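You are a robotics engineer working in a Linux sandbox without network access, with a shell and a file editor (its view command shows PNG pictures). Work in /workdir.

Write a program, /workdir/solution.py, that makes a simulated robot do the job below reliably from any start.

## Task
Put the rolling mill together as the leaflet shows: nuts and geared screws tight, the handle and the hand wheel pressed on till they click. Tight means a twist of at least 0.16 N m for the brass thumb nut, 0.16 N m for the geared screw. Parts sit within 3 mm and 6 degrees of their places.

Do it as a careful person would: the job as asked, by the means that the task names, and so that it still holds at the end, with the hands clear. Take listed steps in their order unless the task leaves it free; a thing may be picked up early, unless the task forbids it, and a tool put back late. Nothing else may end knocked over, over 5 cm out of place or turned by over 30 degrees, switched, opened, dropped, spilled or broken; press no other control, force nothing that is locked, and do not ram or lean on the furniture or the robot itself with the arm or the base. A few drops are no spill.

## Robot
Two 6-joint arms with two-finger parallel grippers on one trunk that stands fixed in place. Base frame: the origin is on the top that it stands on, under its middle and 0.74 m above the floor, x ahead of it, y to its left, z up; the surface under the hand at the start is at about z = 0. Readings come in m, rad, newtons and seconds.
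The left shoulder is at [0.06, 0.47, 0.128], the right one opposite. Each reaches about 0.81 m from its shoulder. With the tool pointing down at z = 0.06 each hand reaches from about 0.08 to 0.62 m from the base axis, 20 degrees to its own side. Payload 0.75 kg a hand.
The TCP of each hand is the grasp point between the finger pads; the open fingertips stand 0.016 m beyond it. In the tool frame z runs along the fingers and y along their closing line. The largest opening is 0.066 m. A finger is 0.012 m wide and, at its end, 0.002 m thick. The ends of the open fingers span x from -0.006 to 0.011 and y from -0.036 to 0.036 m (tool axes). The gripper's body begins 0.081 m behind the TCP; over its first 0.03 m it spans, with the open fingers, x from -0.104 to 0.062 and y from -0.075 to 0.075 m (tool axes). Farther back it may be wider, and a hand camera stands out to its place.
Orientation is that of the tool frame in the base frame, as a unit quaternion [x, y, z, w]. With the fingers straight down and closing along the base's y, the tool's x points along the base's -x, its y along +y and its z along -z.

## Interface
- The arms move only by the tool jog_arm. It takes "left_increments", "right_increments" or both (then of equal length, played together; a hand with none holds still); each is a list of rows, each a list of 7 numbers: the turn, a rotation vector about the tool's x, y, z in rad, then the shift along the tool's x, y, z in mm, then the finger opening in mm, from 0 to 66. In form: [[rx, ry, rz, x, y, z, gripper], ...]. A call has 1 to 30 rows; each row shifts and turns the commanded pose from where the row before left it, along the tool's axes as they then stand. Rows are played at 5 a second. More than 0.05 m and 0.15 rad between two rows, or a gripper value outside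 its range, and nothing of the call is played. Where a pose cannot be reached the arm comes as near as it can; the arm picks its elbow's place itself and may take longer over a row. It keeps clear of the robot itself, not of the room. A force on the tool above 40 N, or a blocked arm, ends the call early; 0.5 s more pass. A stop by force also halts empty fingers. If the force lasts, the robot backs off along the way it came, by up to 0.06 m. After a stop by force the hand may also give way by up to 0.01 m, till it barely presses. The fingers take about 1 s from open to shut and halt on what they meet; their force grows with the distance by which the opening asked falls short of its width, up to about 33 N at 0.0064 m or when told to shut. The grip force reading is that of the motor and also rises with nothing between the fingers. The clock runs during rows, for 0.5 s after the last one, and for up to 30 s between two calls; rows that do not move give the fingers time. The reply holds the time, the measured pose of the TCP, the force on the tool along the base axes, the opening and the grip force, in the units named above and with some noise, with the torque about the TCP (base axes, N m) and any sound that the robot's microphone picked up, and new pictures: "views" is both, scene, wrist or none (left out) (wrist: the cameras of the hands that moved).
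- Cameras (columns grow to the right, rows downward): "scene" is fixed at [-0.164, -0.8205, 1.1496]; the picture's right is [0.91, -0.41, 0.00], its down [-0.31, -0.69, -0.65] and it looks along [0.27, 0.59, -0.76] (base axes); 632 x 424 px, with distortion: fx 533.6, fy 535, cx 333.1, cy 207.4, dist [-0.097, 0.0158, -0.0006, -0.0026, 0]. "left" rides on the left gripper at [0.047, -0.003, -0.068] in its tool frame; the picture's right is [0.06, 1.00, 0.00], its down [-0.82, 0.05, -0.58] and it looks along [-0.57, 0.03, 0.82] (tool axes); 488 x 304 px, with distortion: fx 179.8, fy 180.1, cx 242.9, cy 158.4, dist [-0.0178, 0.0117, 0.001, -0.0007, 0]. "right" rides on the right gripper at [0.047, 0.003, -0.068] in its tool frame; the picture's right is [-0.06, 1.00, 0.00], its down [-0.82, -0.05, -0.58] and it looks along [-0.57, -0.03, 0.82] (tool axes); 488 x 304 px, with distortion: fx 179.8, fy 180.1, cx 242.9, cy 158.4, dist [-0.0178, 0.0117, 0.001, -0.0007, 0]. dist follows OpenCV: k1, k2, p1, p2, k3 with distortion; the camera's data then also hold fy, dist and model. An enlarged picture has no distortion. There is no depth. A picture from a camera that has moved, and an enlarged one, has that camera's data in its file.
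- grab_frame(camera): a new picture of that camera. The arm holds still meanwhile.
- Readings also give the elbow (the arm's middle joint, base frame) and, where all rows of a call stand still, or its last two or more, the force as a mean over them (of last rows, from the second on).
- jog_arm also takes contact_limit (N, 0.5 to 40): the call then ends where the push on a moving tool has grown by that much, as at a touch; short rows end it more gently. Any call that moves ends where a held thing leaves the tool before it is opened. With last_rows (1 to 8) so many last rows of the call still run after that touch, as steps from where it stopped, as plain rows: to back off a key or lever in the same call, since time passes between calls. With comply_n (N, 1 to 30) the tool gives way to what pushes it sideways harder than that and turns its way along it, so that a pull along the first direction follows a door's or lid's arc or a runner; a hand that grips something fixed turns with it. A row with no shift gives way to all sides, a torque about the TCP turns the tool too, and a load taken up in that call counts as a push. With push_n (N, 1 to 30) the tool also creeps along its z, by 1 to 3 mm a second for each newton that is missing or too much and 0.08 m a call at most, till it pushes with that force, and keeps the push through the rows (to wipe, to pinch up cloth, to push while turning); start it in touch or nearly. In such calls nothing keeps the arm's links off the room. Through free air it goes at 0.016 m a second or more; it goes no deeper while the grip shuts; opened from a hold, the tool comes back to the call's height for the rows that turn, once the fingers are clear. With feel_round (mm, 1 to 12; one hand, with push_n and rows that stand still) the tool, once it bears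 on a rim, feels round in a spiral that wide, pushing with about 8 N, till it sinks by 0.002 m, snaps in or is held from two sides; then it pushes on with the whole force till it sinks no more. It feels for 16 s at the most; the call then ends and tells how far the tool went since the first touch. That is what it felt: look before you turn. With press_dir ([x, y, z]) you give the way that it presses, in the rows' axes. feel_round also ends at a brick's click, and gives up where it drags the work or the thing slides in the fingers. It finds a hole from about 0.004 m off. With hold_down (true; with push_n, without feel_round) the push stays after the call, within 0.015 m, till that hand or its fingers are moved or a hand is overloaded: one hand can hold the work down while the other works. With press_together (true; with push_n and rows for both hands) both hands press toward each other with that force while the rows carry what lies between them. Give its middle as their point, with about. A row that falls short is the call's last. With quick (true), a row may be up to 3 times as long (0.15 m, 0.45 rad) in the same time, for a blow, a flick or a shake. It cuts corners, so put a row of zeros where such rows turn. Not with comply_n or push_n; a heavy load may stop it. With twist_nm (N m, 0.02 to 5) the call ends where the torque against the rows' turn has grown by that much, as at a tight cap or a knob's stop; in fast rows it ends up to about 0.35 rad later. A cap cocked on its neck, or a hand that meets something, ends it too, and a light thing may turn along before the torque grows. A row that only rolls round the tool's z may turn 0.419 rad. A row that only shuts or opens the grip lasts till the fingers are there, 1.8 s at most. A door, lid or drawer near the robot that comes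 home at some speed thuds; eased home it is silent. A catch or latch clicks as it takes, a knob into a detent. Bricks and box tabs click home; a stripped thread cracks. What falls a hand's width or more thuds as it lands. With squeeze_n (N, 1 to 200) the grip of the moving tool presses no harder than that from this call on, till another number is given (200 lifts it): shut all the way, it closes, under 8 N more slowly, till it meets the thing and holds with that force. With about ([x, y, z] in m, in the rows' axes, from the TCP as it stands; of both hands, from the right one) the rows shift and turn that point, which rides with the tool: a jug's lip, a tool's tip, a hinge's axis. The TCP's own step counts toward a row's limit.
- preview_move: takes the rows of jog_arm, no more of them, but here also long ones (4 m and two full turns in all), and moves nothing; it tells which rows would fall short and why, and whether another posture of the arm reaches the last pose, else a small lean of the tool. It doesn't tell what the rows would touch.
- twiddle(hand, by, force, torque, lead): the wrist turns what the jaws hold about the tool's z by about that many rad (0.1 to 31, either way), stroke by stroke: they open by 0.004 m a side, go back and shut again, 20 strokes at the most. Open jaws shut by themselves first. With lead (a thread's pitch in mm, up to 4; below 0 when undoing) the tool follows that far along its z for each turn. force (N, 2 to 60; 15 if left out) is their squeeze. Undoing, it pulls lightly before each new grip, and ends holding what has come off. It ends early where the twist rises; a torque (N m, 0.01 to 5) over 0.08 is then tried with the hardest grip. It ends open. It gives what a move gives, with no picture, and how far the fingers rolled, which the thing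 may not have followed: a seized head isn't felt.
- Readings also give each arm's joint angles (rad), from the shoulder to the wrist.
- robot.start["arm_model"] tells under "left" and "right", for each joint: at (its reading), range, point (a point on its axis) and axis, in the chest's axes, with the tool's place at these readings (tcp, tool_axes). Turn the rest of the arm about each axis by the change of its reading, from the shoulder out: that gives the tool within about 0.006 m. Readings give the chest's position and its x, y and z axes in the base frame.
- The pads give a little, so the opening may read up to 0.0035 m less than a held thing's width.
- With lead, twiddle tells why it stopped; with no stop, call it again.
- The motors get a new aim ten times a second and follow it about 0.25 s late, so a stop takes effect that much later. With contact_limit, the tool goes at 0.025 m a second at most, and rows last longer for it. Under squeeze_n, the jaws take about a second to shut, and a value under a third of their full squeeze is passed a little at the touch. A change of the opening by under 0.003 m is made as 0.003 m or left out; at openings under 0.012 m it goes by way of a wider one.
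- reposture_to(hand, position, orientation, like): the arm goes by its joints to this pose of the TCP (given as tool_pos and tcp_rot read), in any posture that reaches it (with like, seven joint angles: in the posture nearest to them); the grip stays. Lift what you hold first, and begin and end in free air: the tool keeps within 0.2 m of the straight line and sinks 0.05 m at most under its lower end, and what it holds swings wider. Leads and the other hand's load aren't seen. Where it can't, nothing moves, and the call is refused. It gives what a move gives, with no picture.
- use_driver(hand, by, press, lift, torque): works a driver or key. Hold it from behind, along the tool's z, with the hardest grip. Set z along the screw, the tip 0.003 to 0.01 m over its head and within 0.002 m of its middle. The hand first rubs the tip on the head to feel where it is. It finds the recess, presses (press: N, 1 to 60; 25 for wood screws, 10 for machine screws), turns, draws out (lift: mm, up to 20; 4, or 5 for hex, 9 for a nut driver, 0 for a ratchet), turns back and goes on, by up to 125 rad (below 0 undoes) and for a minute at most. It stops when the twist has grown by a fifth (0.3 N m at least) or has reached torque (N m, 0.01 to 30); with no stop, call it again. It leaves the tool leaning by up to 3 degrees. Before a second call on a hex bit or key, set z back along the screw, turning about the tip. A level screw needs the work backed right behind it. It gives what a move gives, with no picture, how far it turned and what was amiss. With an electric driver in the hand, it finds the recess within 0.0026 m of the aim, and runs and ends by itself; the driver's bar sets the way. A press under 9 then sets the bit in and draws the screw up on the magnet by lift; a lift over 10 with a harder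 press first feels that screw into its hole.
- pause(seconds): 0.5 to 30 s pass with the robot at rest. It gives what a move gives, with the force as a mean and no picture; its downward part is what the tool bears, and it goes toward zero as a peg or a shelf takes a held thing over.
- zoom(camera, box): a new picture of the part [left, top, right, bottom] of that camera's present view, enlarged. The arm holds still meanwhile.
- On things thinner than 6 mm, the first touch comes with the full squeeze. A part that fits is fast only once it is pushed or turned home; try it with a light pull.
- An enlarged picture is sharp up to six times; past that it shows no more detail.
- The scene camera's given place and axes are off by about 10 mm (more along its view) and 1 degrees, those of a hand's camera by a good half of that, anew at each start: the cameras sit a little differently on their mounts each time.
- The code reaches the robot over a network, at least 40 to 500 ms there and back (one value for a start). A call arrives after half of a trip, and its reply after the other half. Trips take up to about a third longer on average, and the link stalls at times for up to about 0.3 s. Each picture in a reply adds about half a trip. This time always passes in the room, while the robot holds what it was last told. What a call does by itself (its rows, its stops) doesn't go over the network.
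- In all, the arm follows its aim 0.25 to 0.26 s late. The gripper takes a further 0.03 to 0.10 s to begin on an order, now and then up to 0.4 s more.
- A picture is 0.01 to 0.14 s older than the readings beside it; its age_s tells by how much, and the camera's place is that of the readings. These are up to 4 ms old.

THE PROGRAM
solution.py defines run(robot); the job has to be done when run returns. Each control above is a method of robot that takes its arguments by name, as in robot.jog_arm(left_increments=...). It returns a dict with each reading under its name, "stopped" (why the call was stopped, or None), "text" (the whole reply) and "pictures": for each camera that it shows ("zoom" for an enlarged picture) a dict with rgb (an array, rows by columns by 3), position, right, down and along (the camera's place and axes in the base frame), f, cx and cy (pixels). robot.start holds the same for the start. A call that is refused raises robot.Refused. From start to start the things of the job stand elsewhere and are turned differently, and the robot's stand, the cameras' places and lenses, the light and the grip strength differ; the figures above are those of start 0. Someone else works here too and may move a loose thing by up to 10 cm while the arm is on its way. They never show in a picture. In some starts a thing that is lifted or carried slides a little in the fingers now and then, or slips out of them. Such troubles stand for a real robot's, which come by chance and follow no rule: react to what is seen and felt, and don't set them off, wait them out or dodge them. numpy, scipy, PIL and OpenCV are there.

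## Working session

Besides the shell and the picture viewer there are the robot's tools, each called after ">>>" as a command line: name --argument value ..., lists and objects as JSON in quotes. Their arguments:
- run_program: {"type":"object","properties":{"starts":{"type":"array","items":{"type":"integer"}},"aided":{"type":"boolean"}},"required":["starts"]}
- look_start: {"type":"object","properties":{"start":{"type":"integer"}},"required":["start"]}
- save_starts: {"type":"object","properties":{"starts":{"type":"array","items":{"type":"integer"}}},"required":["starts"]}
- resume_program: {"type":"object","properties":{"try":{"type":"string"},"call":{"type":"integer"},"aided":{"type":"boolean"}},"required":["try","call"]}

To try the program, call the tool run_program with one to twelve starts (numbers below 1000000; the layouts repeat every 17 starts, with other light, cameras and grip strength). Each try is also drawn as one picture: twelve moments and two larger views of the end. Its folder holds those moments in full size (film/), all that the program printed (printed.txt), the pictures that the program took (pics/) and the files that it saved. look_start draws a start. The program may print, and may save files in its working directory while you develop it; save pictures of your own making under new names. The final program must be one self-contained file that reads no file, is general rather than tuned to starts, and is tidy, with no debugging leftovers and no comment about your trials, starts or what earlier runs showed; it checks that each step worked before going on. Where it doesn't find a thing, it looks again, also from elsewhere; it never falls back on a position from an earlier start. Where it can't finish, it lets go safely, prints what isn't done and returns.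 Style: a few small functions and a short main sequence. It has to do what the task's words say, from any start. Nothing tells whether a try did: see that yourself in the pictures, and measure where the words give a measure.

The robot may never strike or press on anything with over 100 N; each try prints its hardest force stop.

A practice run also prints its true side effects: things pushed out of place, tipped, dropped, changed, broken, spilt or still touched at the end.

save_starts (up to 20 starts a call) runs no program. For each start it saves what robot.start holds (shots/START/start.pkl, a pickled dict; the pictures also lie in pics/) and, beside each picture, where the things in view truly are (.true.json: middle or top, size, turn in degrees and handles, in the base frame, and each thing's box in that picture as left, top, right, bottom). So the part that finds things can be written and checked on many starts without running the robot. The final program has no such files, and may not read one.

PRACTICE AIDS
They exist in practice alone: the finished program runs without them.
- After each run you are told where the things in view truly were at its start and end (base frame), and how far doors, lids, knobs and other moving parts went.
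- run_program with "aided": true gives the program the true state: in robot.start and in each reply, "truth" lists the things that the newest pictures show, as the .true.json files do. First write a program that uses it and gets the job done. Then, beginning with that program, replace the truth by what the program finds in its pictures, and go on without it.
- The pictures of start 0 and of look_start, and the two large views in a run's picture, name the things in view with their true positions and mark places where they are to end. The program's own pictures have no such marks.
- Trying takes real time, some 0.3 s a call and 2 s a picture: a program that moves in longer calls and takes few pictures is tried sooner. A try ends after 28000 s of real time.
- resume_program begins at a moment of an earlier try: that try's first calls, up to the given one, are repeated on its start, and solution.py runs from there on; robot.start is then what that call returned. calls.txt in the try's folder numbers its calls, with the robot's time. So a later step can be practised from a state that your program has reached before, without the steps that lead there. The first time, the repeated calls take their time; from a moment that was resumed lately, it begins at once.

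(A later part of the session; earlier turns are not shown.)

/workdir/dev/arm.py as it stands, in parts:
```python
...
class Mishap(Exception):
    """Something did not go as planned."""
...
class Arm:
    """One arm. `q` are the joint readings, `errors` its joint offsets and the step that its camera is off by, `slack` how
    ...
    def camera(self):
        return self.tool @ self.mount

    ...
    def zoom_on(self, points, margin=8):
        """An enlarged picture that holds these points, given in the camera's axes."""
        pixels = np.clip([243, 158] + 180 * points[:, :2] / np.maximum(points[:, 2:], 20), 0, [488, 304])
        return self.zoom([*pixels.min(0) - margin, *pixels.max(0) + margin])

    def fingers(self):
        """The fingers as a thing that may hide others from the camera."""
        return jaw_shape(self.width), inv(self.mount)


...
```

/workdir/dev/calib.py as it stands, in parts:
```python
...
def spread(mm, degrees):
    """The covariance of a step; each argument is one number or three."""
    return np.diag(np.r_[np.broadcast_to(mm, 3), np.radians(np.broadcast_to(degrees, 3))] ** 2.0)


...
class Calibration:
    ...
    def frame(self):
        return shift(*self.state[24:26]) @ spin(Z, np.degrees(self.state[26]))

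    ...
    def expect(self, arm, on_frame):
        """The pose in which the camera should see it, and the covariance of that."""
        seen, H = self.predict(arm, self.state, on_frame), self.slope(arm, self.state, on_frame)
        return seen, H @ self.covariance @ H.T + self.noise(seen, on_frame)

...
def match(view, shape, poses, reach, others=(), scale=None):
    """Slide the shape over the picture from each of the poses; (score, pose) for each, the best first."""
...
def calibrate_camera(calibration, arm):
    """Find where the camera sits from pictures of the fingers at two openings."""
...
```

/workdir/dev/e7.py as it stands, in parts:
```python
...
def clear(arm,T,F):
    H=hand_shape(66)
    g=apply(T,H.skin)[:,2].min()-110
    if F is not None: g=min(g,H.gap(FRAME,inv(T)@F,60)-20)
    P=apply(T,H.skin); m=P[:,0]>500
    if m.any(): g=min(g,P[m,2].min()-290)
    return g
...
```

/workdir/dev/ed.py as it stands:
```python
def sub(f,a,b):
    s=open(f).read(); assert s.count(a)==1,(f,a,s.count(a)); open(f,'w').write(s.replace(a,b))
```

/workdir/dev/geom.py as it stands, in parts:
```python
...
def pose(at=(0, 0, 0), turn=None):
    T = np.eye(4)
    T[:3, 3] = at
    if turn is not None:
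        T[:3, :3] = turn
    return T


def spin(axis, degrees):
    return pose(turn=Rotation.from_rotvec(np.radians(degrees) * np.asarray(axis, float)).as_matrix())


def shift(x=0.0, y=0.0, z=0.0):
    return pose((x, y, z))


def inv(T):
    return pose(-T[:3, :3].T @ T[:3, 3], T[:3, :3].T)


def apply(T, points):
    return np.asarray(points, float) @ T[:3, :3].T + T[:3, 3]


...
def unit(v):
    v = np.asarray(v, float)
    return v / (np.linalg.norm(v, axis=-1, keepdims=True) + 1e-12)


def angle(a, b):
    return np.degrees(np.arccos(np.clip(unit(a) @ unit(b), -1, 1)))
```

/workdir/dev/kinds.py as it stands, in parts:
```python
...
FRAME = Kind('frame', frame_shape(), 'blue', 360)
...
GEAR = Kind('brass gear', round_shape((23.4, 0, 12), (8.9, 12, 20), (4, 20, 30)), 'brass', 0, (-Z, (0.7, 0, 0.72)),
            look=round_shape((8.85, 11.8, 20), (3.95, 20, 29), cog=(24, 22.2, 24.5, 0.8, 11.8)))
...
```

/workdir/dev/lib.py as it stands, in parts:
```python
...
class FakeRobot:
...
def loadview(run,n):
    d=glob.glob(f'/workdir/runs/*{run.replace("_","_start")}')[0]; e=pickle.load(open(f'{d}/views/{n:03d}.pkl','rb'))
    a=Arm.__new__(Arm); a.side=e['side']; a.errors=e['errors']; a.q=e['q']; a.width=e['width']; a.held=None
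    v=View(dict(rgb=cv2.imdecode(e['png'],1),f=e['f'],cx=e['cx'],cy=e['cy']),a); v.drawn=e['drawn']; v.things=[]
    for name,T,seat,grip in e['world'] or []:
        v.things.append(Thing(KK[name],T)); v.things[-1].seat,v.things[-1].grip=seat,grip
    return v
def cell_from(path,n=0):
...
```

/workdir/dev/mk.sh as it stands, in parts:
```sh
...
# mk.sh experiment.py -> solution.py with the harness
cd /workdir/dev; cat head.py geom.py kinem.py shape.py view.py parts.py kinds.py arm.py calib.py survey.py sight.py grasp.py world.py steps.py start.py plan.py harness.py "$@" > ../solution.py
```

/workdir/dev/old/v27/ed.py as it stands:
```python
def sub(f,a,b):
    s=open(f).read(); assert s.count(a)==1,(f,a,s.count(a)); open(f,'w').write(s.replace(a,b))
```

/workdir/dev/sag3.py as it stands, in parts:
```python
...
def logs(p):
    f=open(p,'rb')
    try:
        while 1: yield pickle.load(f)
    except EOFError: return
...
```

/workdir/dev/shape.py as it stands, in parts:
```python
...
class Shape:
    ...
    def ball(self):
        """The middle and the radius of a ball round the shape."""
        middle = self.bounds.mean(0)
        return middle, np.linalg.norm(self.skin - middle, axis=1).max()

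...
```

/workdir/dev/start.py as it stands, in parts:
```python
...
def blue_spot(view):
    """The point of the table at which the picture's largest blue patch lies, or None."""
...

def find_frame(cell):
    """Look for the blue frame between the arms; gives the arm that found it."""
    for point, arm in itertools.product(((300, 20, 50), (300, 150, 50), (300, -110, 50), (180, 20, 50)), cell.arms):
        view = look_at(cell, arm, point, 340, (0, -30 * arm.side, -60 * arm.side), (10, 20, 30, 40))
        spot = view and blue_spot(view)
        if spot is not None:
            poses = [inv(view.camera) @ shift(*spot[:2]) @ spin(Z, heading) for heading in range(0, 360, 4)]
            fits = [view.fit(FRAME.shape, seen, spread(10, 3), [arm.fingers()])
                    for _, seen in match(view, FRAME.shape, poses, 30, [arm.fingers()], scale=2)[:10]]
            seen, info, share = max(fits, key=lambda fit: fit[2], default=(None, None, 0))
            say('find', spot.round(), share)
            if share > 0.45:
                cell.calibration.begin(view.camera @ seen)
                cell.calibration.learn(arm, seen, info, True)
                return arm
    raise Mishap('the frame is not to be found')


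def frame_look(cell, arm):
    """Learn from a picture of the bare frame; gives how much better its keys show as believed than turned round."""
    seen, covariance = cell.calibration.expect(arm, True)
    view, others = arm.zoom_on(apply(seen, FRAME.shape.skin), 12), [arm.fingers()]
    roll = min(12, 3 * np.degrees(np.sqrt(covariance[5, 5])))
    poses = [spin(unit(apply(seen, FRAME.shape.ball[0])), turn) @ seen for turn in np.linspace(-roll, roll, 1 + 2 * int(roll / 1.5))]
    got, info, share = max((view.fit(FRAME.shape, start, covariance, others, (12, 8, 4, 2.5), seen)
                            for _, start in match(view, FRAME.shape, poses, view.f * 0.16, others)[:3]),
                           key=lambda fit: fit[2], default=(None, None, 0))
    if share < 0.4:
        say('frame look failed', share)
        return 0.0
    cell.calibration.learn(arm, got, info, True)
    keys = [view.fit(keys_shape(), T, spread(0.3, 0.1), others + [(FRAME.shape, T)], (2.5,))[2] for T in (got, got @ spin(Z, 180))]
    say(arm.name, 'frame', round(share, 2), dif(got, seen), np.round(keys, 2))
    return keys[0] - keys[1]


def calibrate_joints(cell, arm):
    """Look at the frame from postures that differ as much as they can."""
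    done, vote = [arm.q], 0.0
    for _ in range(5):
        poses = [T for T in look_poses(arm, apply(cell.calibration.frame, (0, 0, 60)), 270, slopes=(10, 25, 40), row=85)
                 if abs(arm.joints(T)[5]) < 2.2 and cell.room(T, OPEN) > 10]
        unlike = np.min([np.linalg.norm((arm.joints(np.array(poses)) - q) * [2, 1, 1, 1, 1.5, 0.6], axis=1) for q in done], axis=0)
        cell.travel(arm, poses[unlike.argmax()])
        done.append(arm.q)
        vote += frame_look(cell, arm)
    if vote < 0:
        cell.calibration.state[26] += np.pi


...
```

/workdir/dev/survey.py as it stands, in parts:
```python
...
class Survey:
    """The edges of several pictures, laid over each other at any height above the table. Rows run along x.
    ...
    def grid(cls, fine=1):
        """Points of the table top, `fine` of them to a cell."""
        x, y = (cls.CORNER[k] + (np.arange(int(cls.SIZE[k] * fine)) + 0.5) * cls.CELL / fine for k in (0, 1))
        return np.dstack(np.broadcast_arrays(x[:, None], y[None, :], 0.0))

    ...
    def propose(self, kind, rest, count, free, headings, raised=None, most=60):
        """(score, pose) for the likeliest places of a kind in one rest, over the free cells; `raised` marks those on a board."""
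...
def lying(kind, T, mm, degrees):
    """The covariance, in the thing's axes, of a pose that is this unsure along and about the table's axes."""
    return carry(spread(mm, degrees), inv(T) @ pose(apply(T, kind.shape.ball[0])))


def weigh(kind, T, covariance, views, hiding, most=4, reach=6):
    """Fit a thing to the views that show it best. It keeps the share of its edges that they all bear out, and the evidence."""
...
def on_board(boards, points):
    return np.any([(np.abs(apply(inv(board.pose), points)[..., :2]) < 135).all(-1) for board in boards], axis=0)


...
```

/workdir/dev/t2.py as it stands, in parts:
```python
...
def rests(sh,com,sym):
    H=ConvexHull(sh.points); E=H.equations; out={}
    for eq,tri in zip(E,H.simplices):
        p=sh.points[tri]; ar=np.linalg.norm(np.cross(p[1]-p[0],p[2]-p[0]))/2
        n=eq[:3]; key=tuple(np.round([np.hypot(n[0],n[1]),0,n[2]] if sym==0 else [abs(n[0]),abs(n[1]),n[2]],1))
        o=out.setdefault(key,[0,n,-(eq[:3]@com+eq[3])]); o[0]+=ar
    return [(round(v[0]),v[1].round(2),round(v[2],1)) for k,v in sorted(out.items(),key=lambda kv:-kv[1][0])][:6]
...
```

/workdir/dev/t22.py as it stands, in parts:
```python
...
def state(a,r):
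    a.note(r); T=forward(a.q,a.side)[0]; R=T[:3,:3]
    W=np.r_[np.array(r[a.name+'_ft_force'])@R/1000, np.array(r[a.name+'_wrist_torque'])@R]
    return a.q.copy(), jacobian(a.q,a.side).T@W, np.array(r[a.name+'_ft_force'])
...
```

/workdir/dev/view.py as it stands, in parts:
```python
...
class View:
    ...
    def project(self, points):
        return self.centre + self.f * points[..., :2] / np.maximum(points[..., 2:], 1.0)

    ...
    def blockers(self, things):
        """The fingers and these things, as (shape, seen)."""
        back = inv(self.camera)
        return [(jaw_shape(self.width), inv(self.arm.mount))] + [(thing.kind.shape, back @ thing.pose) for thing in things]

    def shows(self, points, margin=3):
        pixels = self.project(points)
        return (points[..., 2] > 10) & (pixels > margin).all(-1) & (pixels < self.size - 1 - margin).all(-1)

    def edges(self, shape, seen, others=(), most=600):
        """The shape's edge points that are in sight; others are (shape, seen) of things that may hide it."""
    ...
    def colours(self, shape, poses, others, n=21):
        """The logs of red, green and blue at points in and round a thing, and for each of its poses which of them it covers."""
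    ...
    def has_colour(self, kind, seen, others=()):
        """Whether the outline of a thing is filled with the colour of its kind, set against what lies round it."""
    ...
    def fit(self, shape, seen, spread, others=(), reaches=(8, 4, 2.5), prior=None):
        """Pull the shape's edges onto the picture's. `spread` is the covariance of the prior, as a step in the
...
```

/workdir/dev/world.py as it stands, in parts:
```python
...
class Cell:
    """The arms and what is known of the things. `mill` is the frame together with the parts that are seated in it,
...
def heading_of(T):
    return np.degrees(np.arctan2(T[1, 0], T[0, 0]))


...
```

View /workdir/pics/m1.png

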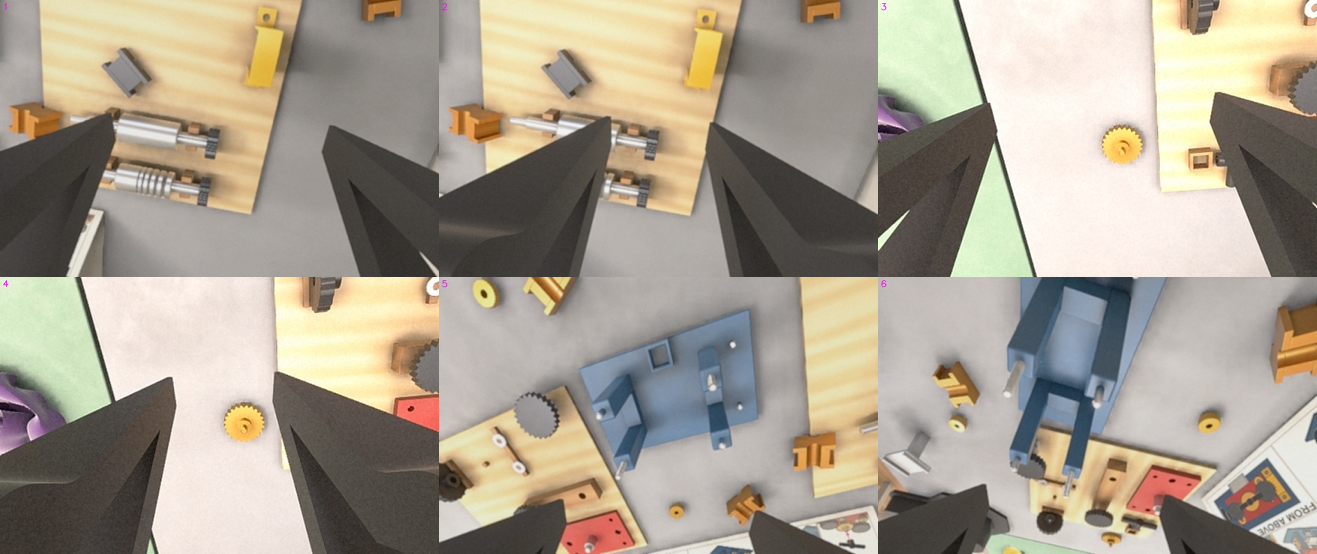

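View /workdir/pics/m.png

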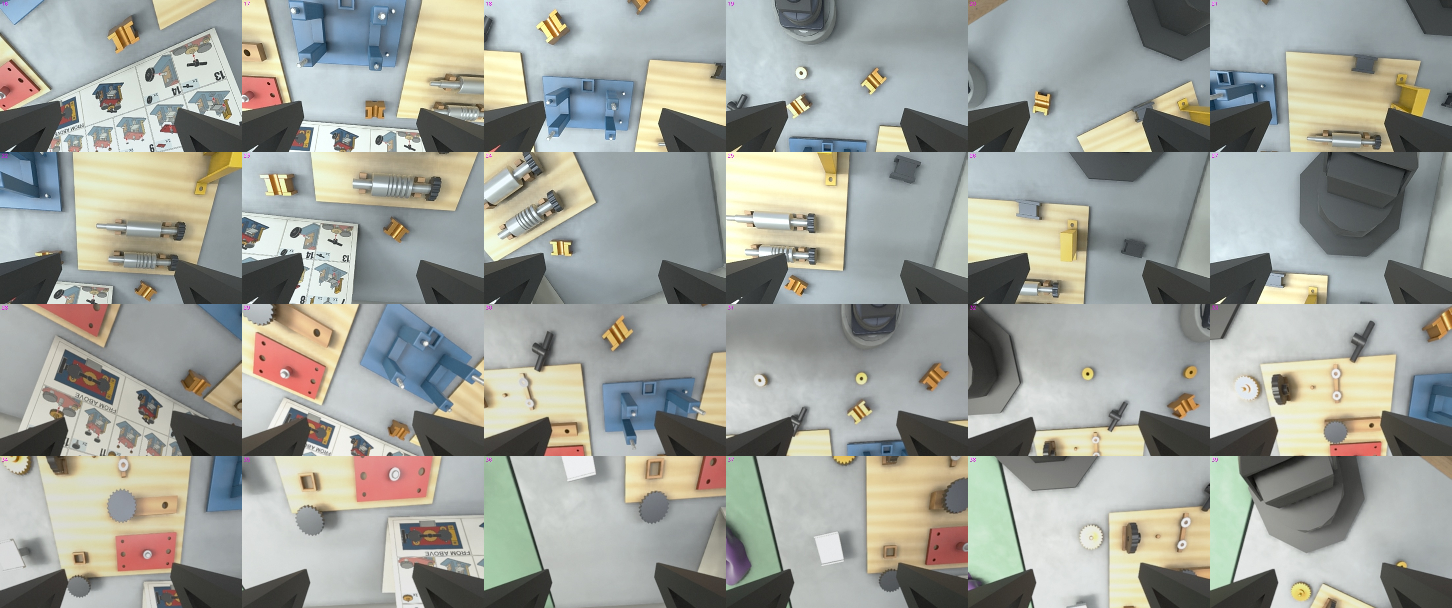

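```bash
cd /workdir/dev; export OMP_NUM_THREADS=1 OPENBLAS_NUM_THREADS=1; cat > t26.py <<'E'
from lib import *
for run in sys.argv[1:]:
    view=loadview(run,5); arm=view.arm
    print(run,arm.side,arm.errors[6:9].round(1),np.degrees(arm.errors[9:]).round(1))
    spot=blue_spot(view)
    poses = [inv(view.camera) @ shift(*spot[:2]) @ spin(Z, heading) for heading in range(0, 360, 4)]
    M=match(view, FRAME.shape, poses, 30, [arm.fingers()], scale=2)
    for sc,seen in M[:10]:
        got,info,share=view.fit(FRAME.shape, seen, spread(10, 3), [arm.fingers()])
        T=view.camera@got; print(round(float(sc),3),round(share,2),T[:3,3].round(),round(heading_of(T)),round(angle(T[:3,2],Z),1), (view.camera@seen)[:3,3].round(), round(heading_of(view.camera@seen)))
E
python t26.py 027_49; grep -a "find " ../runs/02[3-7]*/out.txt | cut -c9-100
```

```text
027_49 1 [-0.7 -7.2 -7.6] [-0.1  0.  -0.2]
0.316 0.45 [310.  35.  -4.] -99 3.4 [307.  35. -10.] -100
0.305 0.41 [311.  35.  -4.] -98 3.5 [308.  33.  -9.] -96
0.302 0.41 [310.  34.  -6.] -100 3.0 [307.  35. -10.] -104
0.286 0.39 [312.  35.  -4.] 81 3.2 [310.  34.  -9.] 80
0.268 0.31 [316.  34.  -3.] 79 4.0 [317.  34.  -7.] 76
0.251 0.24 [311.  35. -13.] -94 4.2 [309.  35.  -9.] -92
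0.249 0.33 [313.  35.  -6.] 82 4.4 [310.  34.  -9.] 84
0.237 0.23 [309.  32.  -9.] -105 3.3 [307.  30.  -9.] -108
0.222 0.26 [317.  33.  -4.] 76 3.2 [318.  31.  -6.] 72
0.218 0.2 [317.  29.  -5.] -111 2.6 [317.  28.  -6.] -112
023_start20/out.txt:[12 17s v5] find [329.  42.  30.] 0.7734282325029656
023_start21/out.txt:[12 15s v5] find [332. -10.  30.] 0.8852459016393442
023_start22/out.txt:[12 16s v5] find [294.  22.  30.] 0.7916167664670659
023_start23/out.txt:[12 16s v5] find [280.  61.  30.] 0.8378378378378378
023_start25/out.txt:[12 19s v5] find [302.   9.  30.] 0.8595641646489104
023_start26/out.txt:[12 15s v5] find [318.  65.  30.] 0.7351543942992874
023_start27/out.txt:[12 15s v5] find [302.  55.  30.] 0.7836879432624113
023_start28/out.txt:[12 17s v5] find [301.  81.  30.] 0.82953181272509
023_start29/out.txt:[12 17s v5] find [284.  43.  30.] 0.8491017964071856
023_start31/out.txt:[12 16s v5] find [301.  38.  30.] 0.7598097502972652
023_start32/out.txt:[12 16s v5] find [332.  11.  30.] 0.5396634615384616
023_start33/out.txt:[12 16s v5] find [302.  20.  30.] 0.7847642079806529
027_start34/out.txt:[12 16s v5] find [280.  54.  30.] 0.7878411910669976
027_start35/out.txt:[12 19s v5] find [293.  36.  30.] 0.7896825396825397
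027_start36/out.txt:[12 15s v5] find [277.  35.  30.] 0.819047619047619
027_start38/out.txt:[12 14s v5] find [339.  -9.  30.] 0.8733880422039859
027_start39/out.txt:[12 20s v5] find [300.  13.  30.] 0.8307291666666666
027_start41/out.txt:[12 19s v5] find [340.  56.  30.] 0.8352941176470589
027_start44/out.txt:[12 16s v5] find [307.  57.  30.] 0.798569725864124
027_start46/out.txt:[12 16s v5] find [307.  37.  30.] 0.8171021377672208
027_start47/out.txt:[12 15s v5] find [322.  48.  30.] 0.8763376932223543
027_start49/out.txt:[12 17s v5] find [331.  17.  30.] 0.45454545454545453
027_start50/out.txt:[12 17s v5] find [316.   8.  30.] 0.8171912832929782
```

```bash
cd /workdir/dev; export OMP_NUM_THREADS=1 OPENBLAS_NUM_THREADS=1; cat > t26.py <<'E'
from lib import *
view=loadview('027_49',5); arm=view.arm
spot=blue_spot(view); print(np.degrees(view.q).round(), view.camera[:3,3])
poses = [inv(view.camera) @ shift(*spot[:2]) @ spin(Z, heading) for heading in range(0, 360, 4)]
M=match(view, FRAME.shape, poses, 30, [arm.fingers()], scale=2)
seen=M[0][1]; ims=[]
for k in range(5):
    seen,info,share=view.fit(FRAME.shape, seen, spread(10, 3), [arm.fingers()])
    T=view.camera@seen; print(round(share,2),T[:3,3].round(),round(heading_of(T)),round(angle(T[:3,2],Z),1))
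    if k in (0,4):
        im=cv2.resize(view.rgb,None,fx=1.5,fy=1.5)
        for u in view.project(apply(seen,view.edges(FRAME.shape,seen,[],900)[0])): cv2.circle(im,tuple((u*1.5).astype(int).tolist()),1,(0,255,0),-1)
        ims.append(im)
cv2.imwrite('/workdir/pics/m.png',np.hstack(ims)[...,::-1])
for run in ('027_49','023_32'):
  for k in (5,12,13,14,15):
    v=loadview(run,k); print(run,k,v.arm.side,np.degrees(v.arm.errors[:6]).round(1),v.arm.errors[6:9].round(1))
E
python t26.py; head -14 ../runs/023_start32/out.txt | cut -c1-200
```

```text
[ 67.  23.  43.  -6. 107.  35.] [200.17  75.94 370.36]
0.45 [310.  35.  -4.] -99 3.4
0.52 [312.  35.  -1.] -99 3.9
0.79 [315.  34.  -0.] -99 6.8
0.88 [317.  34.  -1.] -99 7.3
0.88 [317.  34.  -2.] -99 7.3
027_49 5 1 [-0. -0. -0. -0. -0. -0.] [-0.7 -7.2 -7.6]
027_49 12 -1 [-0. -0. -0. -0. -0. -0.] [-1.7 -1.3 -5. ]
027_49 13 -1 [-2.9 -0.  -0.  -2.2  0.2  3.9] [-1.7 -1.3 -5. ]
027_49 14 -1 [-3.1  0.1 -0.1 -2.  -0.1  4.5] [-1.7 -1.3 -5. ]
027_49 15 -1 [-3.2  0.2 -0.2 -1.9 -0.1  4.5] [-1.7 -1.2 -5. ]
023_32 5 1 [-0. -0. -0. -0. -0. -0.] [ 2.9 -2.2  5.3]
023_32 12 -1 [ 1.3 -0.1 -0.3 -0.2  2.5  9.3] [ 0.4 -1.4  2.8]
023_32 13 -1 [ 1.3 -0.1 -0.3 -0.2  2.5  9.3] [ 0.4 -1.4  2.8]
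023_32 14 -1 [ 0.4 -0.3  0.8 -1.3  0.5  6.3] [ 0.2 -1.3  2.8]
023_32 15 -1 [ 0.4  0.   0.2 -1.5  0.6  6.2] [ 0.  -1.4  2.8]
[12 16s v5] find [332.  11.  30.] 0.5396634615384616
[14 20s v6] frame look failed 0.25396825396825395
[16 24s v7] left frame 0.42 [18.2  5.7 16.6 -4.  -0.9 -0.8] [0.29 0.12]
[18 29s v8] left frame 0.47 [-8.3  3.8 -3.7 -0.5  0.8  0.7] [0.67 0.08]
[20 34s v9] left frame 0.59 [-0.6  0.3  0.5  0.   0.1  0. ] [0.83 0.11]
[22 41s v10] left frame 0.48 [-2.1 -1.5 -0.7 -0.2  0.1  0.3] [0.69 0.06]
[25 51s v11] right frame 0.57 [ 19.1 -18.2   3.7   0.7   2.   -9.6] [0.48 0.12]
[27 56s v12] frame look failed 0.336996336996337
[29 60s v13] right frame 0.65 [ 9.6  3.3 -4.8  1.8  0.9 -0.9] [0.82 0.27]
[31 66s v14] right frame 0.58 [-3.2 -0.6  1.1  0.1  0.3  0.1] [0.55 0.1 ]
[33 70s v15] right frame 0.59 [ 1.6  1.4 -1.   0.4  0.  -0.2] [0.7  0.28]
```

View /workdir/pics/m.png

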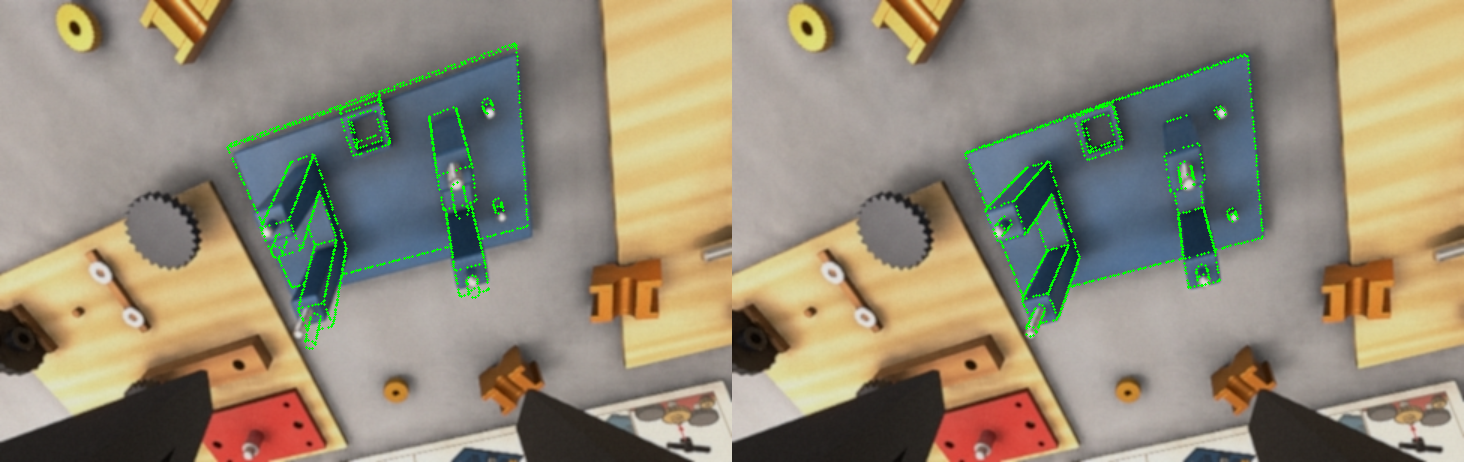

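```bash
cd /workdir/dev; export OMP_NUM_THREADS=1 OPENBLAS_NUM_THREADS=1; python - <<'E'
import ed
ed.sub('start.py','''def find_frame(cell):''','''def fit_frame(view, poses, reach):
    """The bare frame in a picture, from poses that may be some degrees off: (pose, information, share of edges met)."""
    others, middle, best = view.blockers([]), pose(FRAME.shape.ball[0]), (None, None, 0.0)
    starts = [start for _, start in match(view, FRAME.shape, poses, reach, others)[:4]]
    for axis, tilt in ((X, 0), (X, 6), (X, -6), (Y, 6), (Y, -6)):
        for _, seen in match(view, FRAME.shape, [start @ middle @ spin(axis, tilt) @ inv(middle) for start in starts], 12, others):
            for _ in range(3):
                seen, info, share = view.fit(FRAME.shape, seen, spread(10, 3), others, (12, 8, 4, 2.5))
            best = max(best, (seen, info, share), key=lambda fit: fit[2])
        if best[2] > 0.72:
            break
    return best


def find_frame(cell):''')
ed.sub('start.py','''            poses = [inv(view.camera) @ shift(*spot[:2]) @ spin(Z, heading) for heading in range(0, 360, 4)]
            fits = [view.fit(FRAME.shape, seen, spread(10, 3), [arm.fingers()])
                    for _, seen in match(view, FRAME.shape, poses, 30, [arm.fingers()], scale=2)[:10]]
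            seen, info, share = max(fits, key=lambda fit: fit[2], default=(None, None, 0))
            say('find', spot.round(), share)
            if share > 0.45:''','''            seen, info, share = fit_frame(view, [inv(view.camera) @ shift(*spot[:2]) @ spin(Z, turn) for turn in range(0, 360, 4)], 30)
            say('find', spot.round(), share)
            if share > 0.6:''')
ed.sub('start.py','''    """Learn from a picture of the bare frame; gives how much better its keys show as believed than turned round."""
    seen, covariance = cell.calibration.expect(arm, True)
    view, others = arm.zoom_on(apply(seen, FRAME.shape.skin), 12), [arm.fingers()]
    roll = min(12, 3 * np.degrees(np.sqrt(covariance[5, 5])))
    poses = [spin(unit(apply(seen, FRAME.shape.ball[0])), turn) @ seen for turn in np.linspace(-roll, roll, 1 + 2 * int(roll / 1.5))]
    got, info, share = max((view.fit(FRAME.shape, start, covariance, others, (12, 8, 4, 2.5), seen)
                            for _, start in match(view, FRAME.shape, poses, view.f * 0.16, others)[:3]),
                           key=lambda fit: fit[2], default=(None, None, 0))
    if share < 0.4:
        say('frame look failed', share)
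        return 0.0
''','''    """Learn from a picture of the bare frame. Gives how much better its keys show as believed than turned round,
    or None if it does not show well."""
    seen, covariance = cell.calibration.expect(arm, True)
    doubt = min(15, 3 * np.degrees(np.sqrt(covariance[5, 5])) + 1.5)
    view, others = arm.zoom_on(apply(seen, FRAME.shape.skin), 9 + doubt), [arm.fingers()]
    poses = [spin(unit(apply(seen, FRAME.shape.ball[0])), turn) @ seen for turn in np.linspace(-doubt, doubt, 1 + 2 * int(doubt / 1.5))]
    got, info, share = fit_frame(view, poses, view.f * 0.22)
    if share < 0.6:
        say('frame look failed', share)
        return None
''')
ed.sub('start.py','''    done, vote = [arm.q], 0.0
    for _ in range(5):
''','''    done, votes = [arm.q], []
    while len(votes) < 5:
        if len(done) > 12:
            raise Mishap(f'the {arm.name} camera does not make out the frame')
''')
ed.sub('start.py','''        vote += frame_look(cell, arm)
    if vote < 0:''','''        vote = frame_look(cell, arm)
        votes += [] if vote is None else [vote]
    if sum(votes) < 0:''')
E
cat > t26.py <<'E'
"""replay of the calibration"""
from lib import *
LOG=[]
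def say(*a): LOG.append(a)
for run in sys.argv[1:]:
    n=int(run.split('_')[1]); cell=Cell(FakeRobot(n%17)); cal=cell.calibration; LOG.clear(); t=time.time()
    V=[loadview(run,k) for k in range(1,16)]
    def nxt(arm):
        v=V.pop(0); assert v.arm.side==arm.side; arm.q,arm.width=v.q,v.width; v.arm=arm; return v
    Arm.zoom=lambda s,box:nxt(s); Arm.grip=lambda s,*a,**k:None
    for arm in cell.arms: calibrate_camera(cal,arm)
    look_at=lambda cell,arm,*a:nxt(arm)
    find_frame(cell)
    while V:
        arm=cell.arms[V[0].arm.side<0]; arm.q,arm.width=V[0].q,V[0].width; frame_look(cell,arm)
    print(run,round(time.time()-t),[round(l[2],2) if l[0]!='frame look failed' else -round(l[1],2) for l in LOG],cal.state[24:26].round(),np.degrees(cal.state[:6]).round(1),np.degrees(cal.state[12:18]).round(1),[round(float(np.abs(l[3][:3]).max()),1) for l in LOG[1:] if len(l)>3],flush=True)
E
(python t26.py 023_{20,21,22,23,25,26,27,28,29,31,33} > /tmp/a.txt 2>&1 &); python t26.py 023_32 027_{49,34,35,36,38,39,41,44,46,47,50}; cat /tmp/a.txt
```

```text
Traceback (most recent call last):
  File "/workdir/dev/t26.py", line 13, in <module>
    find_frame(cell)
    ~~~~~~~~~~^^^^^^
  File "start.py", line 45, in find_frame
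    view = look_at(cell, arm, point, 340, (0, -30 * arm.side, -60 * arm.side), (10, 20, 30, 40))
  File "start.py", line 11, in look_at
    cell.travel(arm, T)
    ~~~~~~~~~~~^^^^^^^^
  File "world.py", line 73, in travel
    self.park(other)
    ~~~~~~~~~^^^^^^^
  File "world.py", line 86, in park
    self.fly(arm, look_poses(arm, (260, 400 * arm.side, 0), 365, headings=(0,), slopes=(0, -10, 10))[0])
    ~~~~~~~~^^^^^^^^^^^^^^^^^^^^^^^^^^^^^^^^^^^^^^^^^^^^^^^^^^^^^^^^^^^^^^^^^^^^^^^^^^^^^^^^^^^^^^^^^^^^
  File "world.py", line 83, in fly
    arm.follow(best[0])
    ~~~~~~~~~~^^^^^^^^^
  File "arm.py", line 121, in follow
    stopped = self.jog(self.rows(path) + [np.zeros(6)], **options)
  File "arm.py", line 107, in jog
    stopped = self.note(self.robot.jog_arm(**{self.name + '_increments': rows[first:first + 30]}, **options))['stopped']
                        ^^^^^^^^^^^^^^^^^^
AttributeError: 'FakeRobot' object has no attribute 'jog_arm'
```

```bash
cd /workdir/dev; export OMP_NUM_THREADS=1 OPENBLAS_NUM_THREADS=1; sed -i 's/^    look_at=lambda/    lib.look_at=lambda/; s/^def say(\*a): LOG.append(a)/import lib; lib.say=lambda *a:LOG.append(a)/' t26.py; (python t26.py 023_{20,21,22,23,25,26,27,28,29,31,33} > /tmp/a.txt 2>&1 &); python t26.py 023_32 027_{49,34,35,36,38,39,41,44,46,47,50}; cat /tmp/a.txt
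```

```text
023_32 8 [0.86, 0.87, 0.84, 0.89, 0.87, 0.86, 0.86, 0.84, 0.8, 0.89, 0.85] [281.  25.] [-2.6 -0.6  0.2  6.7  0.7  5.2] [ 0.6  0.2  0.  -1.8 -0.3  4.5] [3.3, 1.8, 1.8, 1.8, 1.6, 10.5, 7.5, 1.4, 0.9, 0.6]
027_49 7 [0.88, 0.87, 0.81, 0.86, 0.84, 0.8, 0.8, 0.75, 0.88, 0.84, 0.83] [281.  26.] [-2.7 -0.7  0.2  6.7  0.8  5.1] [ 0.6  0.1  0.1 -1.9 -0.5  4.5] [4.1, 1.4, 1.5, 0.5, 1.4, 9.7, 2.1, 0.8, 1.0, 0.4]
027_34 8 [0.78, 0.87, 0.78, 0.88, 0.85, 0.77, 0.77, 0.78, 0.81, 0.81, 0.77] [276.  49.] [-0.   0.2 -0.1 -0.3  1.3 -0.1] [-0.5 -0.  -0.2  1.7  1.2  3.1] [0.8, 1.7, 0.7, 1.1, 0.3, 8.0, 2.7, 0.7, 0.4, 0.2]
027_35 8 [0.79, 0.83, 0.82, 0.82, 0.88, 0.84, 0.82, 0.86, 0.77, 0.8, 0.86] [298.  30.] [ 0.8 -0.1 -0.1 -1.5  0.9  2.1] [-0.1  0.1 -0.6  0.5  1.9  1.4] [3.3, 1.7, 1.0, 0.7, 0.5, 5.9, 2.9, 3.4, 0.9, 0.3]
027_36 8 [0.82, 0.88, 0.82, 0.87, 0.87, 0.82, 0.84, 0.88, 0.81, 0.87, 0.83] [291.  33.] [ 1.7  0.4 -0.4 -4.2 -0.5  5.5] [ 0.  -0.  -0.1  0.5 -0.5 -0.3] [4.0, 1.2, 1.5, 0.8, 1.4, 13.5, 1.9, 1.5, 0.6, 0.9]
027_38 7 [0.87, 0.86, 0.87, 0.86, 0.82, 0.89, 0.87, 0.83, 0.82, 0.86, 0.88] [317. -13.] [-0.4 -0.1 -0.2  1.8  0.3  1.9] [ 1.3  0.1  0.  -3.5 -0.2 -2.4] [2.1, 0.4, 1.0, 0.5, 1.1, 10.5, 2.1, 1.4, 0.6, 0.6]
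027_39 8 [0.83, 0.87, 0.8, 0.83, 0.85, 0.78, 0.83, 0.8, 0.9, 0.87, 0.8] [298.  35.] [ 0.4  0.1 -0.3 -2.5  2.4 -0.1] [ 0.3 -0.2 -0.4  1.5 -0.9 -1.7] [2.8, 1.3, 1.1, 1.0, 0.3, 15.2, 2.0, 0.5, 0.6, 0.7]
027_41 8 [0.85, 0.89, 0.87, 0.85, 0.85, 0.9, 0.84, 0.78, 0.88, 0.86, 0.86] [305.  39.] [-1.6 -0.1  0.   4.3  0.4 -1.8] [-0.3 -0.3  0.1  0.7 -0.  -1.5] [3.0, 1.7, 0.3, 1.8, 1.5, 13.4, 2.4, 0.7, 0.7, 0.5]
027_44 8 [0.79, 0.88, 0.81, 0.83, 0.82, 0.85, 0.9, 0.9, 0.89, 0.91, 0.88] [321.  60.] [ 1.   0.  -0.2 -2.9  1.6 -0.9] [ 0.   0.1 -0.5  1.   1.4 -2.2] [3.6, 0.7, 0.9, 0.8, 0.7, 2.0, 0.3, 0.5, 0.7, 0.4]
027_46 8 [0.81, 0.87, 0.89, 0.87, 0.88, 0.84, 0.86, 0.79, 0.92, 0.82, 0.95] [290.  44.] [ 0.5 -0.2  0.1 -0.8  1.6  1.8] [-0.6 -0.2  0.1  1.2  2.8 -4.7] [3.5, 2.3, 0.6, 0.8, 0.5, 19.7, 3.8, 0.8, 0.9, 0.8]
027_47 9 [0.86, 0.92, 0.87, 0.92, 0.87, 0.88, 0.85, 0.83, 0.88, 0.83, 0.85] [311.  37.] [-2.2 -0.6  0.3  4.3  0.7 -0.8] [ 0.2 -0.1 -0.2  0.2 -1.5 -1.8] [2.4, 1.2, 1.3, 0.6, 1.3, 18.9, 3.7, 0.6, 0.9, 0.6]
027_50 7 [0.82, 0.85, 0.84, 0.85, 0.87, 0.92, 0.84, 0.87, 0.91, 0.9, 0.88] [305.  18.] [-0.2 -0.3 -0.   0.3  1.5 -1.5] [ 0.7  0.2 -0.2 -1.   0.8 -0.1] [1.1, 0.8, 1.6, 0.7, 1.8, 4.6, 2.3, 0.7, 0.5, 0.3]
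023_20 7 [0.76, 0.82, 0.81, 0.8, 0.86, 0.83, 0.88, 0.89, 0.89, 0.88, 0.83] [306.  42.] [-1.2 -0.4  0.2  2.   0.5  0.3] [-0.2 -0.5 -0.1  1.7 -1.  -0.2] [3.7, 0.8, 0.9, 0.3, 1.3, 17.4, 0.9, 2.1, 1.4, 0.5]
023_21 7 [0.88, 0.87, 0.88, 0.9, 0.85, 0.86, 0.9, 0.8, 0.86, 0.9, 0.89] [317. -14.] [-0.4 -0.1 -0.2  1.8  0.2  1.8] [ 1.3  0.1  0.1 -3.5 -0.1 -2.5] [2.3, 1.2, 0.5, 0.6, 1.2, 10.7, 0.8, 0.9, 0.4, 0.6]
023_22 8 [0.79, 0.84, 0.79, 0.83, 0.82, 0.84, 0.8, 0.78, 0.86, 0.82, 0.81] [299.  35.] [ 0.3  0.2 -0.5 -2.5  2.5 -0.2] [ 0.3 -0.2 -0.4  1.5 -0.9 -1.7] [3.0, 3.5, 0.7, 0.8, 1.0, 13.4, 2.6, 0.9, 0.6, 0.4]
023_23 8 [0.85, 0.85, 0.88, 0.83, 0.81, 0.85, 0.79, 0.83, 0.87, 0.82, 0.87] [294.  36.] [ 1.3  0.1 -0.1 -1.4 -1.5 -2.2] [ 0.  -0.1 -0.2 -1.2  1.4  1.1] [2.6, 0.2, 1.0, 0.8, 0.8, 13.2, 3.4, 1.2, 0.9, 0.6]
023_25 8 [0.85, 0.91, 0.87, 0.89, 0.88, 0.88, 0.87, 0.83, 0.84, 0.92, 0.85] [300.   4.] [ 0.9 -0.1 -0.2 -1.6 -0.7  1.8] [-0.6 -0.5  0.1  1.5 -0.2  3.5] [3.9, 2.0, 1.3, 0.8, 1.0, 7.6, 4.5, 0.9, 1.4, 0.7]
023_26 7 [0.74, 0.81, 0.78, 0.73, 0.83, 0.79, 0.9, 0.89, 0.89, 0.87, 0.89] [314.  46.] [ 0.3 -0.1 -0.5 -0.5 -0.5 -1.1] [-0.7 -0.   0.1  1.2 -0.   0.4] [5.8, 1.7, 1.8, 1.6, 1.2, 3.8, 0.6, 1.3, 0.5, 0.3]
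023_27 8 [0.77, 0.85, 0.8, 0.83, 0.84, 0.8, 0.77, 0.75, 0.74, 0.76, 0.77] [322.  60.] [ 0.9 -0.  -0.1 -2.9  1.4 -0.9] [-0.1  0.  -0.5  1.1  1.4 -2.5] [3.3, 0.6, 1.1, 0.8, 0.8, 2.1, 2.5, 1.0, 0.5, 0.6]
023_28 8 [0.85, 0.93, 0.9, 0.92, 0.83, 0.9, 0.86, 0.85, 0.88, 0.87, 0.82] [297.  56.] [-0.1  0.1 -0.1  0.8 -1.1  0.6] [-0.8 -0.1 -0.   1.8 -0.4  1.6] [2.8, 0.5, 0.9, 0.5, 0.7, 5.9, 2.7, 0.5, 0.6, 0.7]
023_29 8 [0.85, 0.84, 0.85, 0.82, 0.85, 0.81, 0.73, 0.77, 0.75, 0.74, 0.74] [291.  44.] [ 0.5 -0.3  0.2 -0.8  1.4  1.9] [-0.7 -0.2  0.1  1.1  2.8 -4.8] [3.5, 1.2, 0.7, 0.6, 0.8, 20.9, 0.7, 1.1, 0.8, 0.7]
023_31 8 [0.76, 0.85, 0.83, 0.82, 0.86, 0.85, 0.82, 0.88, 0.79, 0.79, 0.87] [297.  40.] [ 0.2 -0.1 -0.1 -0.4  1.9  2.5] [ 0.1  0.3 -0.4  0.1  2.2 -0.6] [2.7, 1.9, 1.2, 0.8, 0.4, 13.8, 1.5, 1.6, 0.6, 0.5]
023_33 7 [0.78, 0.78, 0.74, 0.74, 0.78, 0.76, 0.73, 0.76, 0.77, 0.78, 0.74] [305.  18.] [-0.2 -0.4 -0.1  0.3  1.5 -1.4] [ 0.6  0.2 -0.3 -1.   0.8 -0.2] [3.5, 0.4, 1.5, 0.1, 1.3, 3.7, 1.1, 1.2, 0.4, 0.3]
```

```bash
cd /workdir/dev; export OMP_NUM_THREADS=1 OPENBLAS_NUM_THREADS=1; cat > t27.py <<'E'
from lib import *
c=cell_from('/workdir/runs/027_start41/cp_start.pkl',7)
T=shift(253,-403,0)
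for rng in (range(16,40),range(196,226),range(226,256),range(256,286)):
  V=[loadview('027_41',k) for k in rng]
  for k,v in zip(rng,V):
    seen=inv(v.camera)@T
    if v.shows(apply(seen,GEAR.shape.ball[0]),-20):
        logs,(inside,)=v.colours(GEAR.shape,[seen],v.blockers([]))
        if inside.sum()>5:
            (r,g,b),around=logs[:,inside],logs[:,~inside]
            print(k,v.has_colour(GEAR,seen,v.blockers([])),inside.sum(),np.percentile(r-b,(25,60,85)).round(2),np.median(r-g).round(2),np.median(r).round(2),'around',np.median(around[0]-around[2]).round(2),np.median(around[1]).round(2), np.median(g).round(2))
  print([round(float(weigh(GEAR,T@spin(Z,p),lying(GEAR,T,(3,3,.8),(1,1,6)),V,[]).share),2) for p in GEAR.phases])
  s=Survey(V,[]); P=s.propose(GEAR,GEAR.rests[0],30,np.ones(Survey.SIZE,np.uint8),[0],on_board(c.boards,s.grid()))
  print([(i,round(float(a),2)) for i,(a,b) in enumerate(P) if np.linalg.norm(b[:2,3]-T[:2,3])<15],[round(float(a),2) for a,b in P[:5]])
E
python t27.py
```

```text
33 False 144 [-0.08 -0.02  0.42] -0.03 5.42 around 0.05 5.35 5.46
34 False 61 [0.08 0.25 0.67] 0.0 5.36 around 0.01 5.22 5.36
37 True 27 [0.7  1.07 1.18] 0.2 5.26 around -0.01 5.06 5.06
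38 False 143 [0.05 0.1  0.2 ] -0.0 5.46 around 0.01 5.27 5.46
39 True 144 [0.66 0.87 1.03] 0.09 5.46 around -0.01 5.31 5.33
[0.0, 0.0, 0.0]
[(0, 0.47)] [0.47, 0.31, 0.27, 0.26, 0.23]
216 False 6 [0.29 0.54 0.63] 0.17 4.55 around 0.03 5.2 4.38
217 False 141 [-0.03  0.05  0.41] -0.01 5.44 around 0.04 5.3 5.46
223 True 38 [0.95 1.21 1.25] 0.27 5.33 around -0.01 5.07 5.03
224 False 142 [-0.01  0.03  0.13] -0.0 5.42 around 0.01 5.28 5.43
225 False 145 [0.13 0.35 0.5 ] 0.0 5.46 around 0.0 5.32 5.45
[0.0, 0.0, 0.0]
[(0, 0.43)] [0.43, 0.29, 0.23, 0.23, 0.2]
246 False 19 [0.17 0.26 0.51] 0.02 5.29 around -0.01 5.26 5.27
247 False 142 [-0.06 -0.01  0.24] -0.03 5.39 around 0.04 5.27 5.42
253 True 141 [0.98 1.17 1.21] 0.23 5.37 around -0.01 5.07 5.11
254 False 144 [0.06 0.14 0.23] 0.0 5.41 around 0.0 5.11 5.41
255 True 16 [0.54 0.58 0.72] 0.07 5.15 around -0.01 5.28 5.07
[0.0, 0.0, 0.0]
[(0, 0.49)] [0.49, 0.31, 0.28, 0.23, 0.22]
276 False 11 [0.28 0.33 0.48] 0.06 4.74 around 0.08 5.17 4.67
277 False 144 [-0.08 -0.01  0.45] -0.03 5.36 around 0.05 5.29 5.4
278 False 62 [0.08 0.27 0.7 ] 0.0 5.39 around 0.01 5.24 5.39
283 True 40 [0.91 1.17 1.19] 0.22 5.35 around -0.01 4.98 5.1
284 False 144 [0.05 0.1  0.2 ] 0.0 5.41 around 0.01 5.2 5.41
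285 True 144 [0.68 0.89 1.03] 0.09 5.3 around -0.01 5.15 5.18
[0.0, 0.0, 0.0]
[(0, 0.47)] [0.47, 0.31, 0.22, 0.22, 0.21]
```

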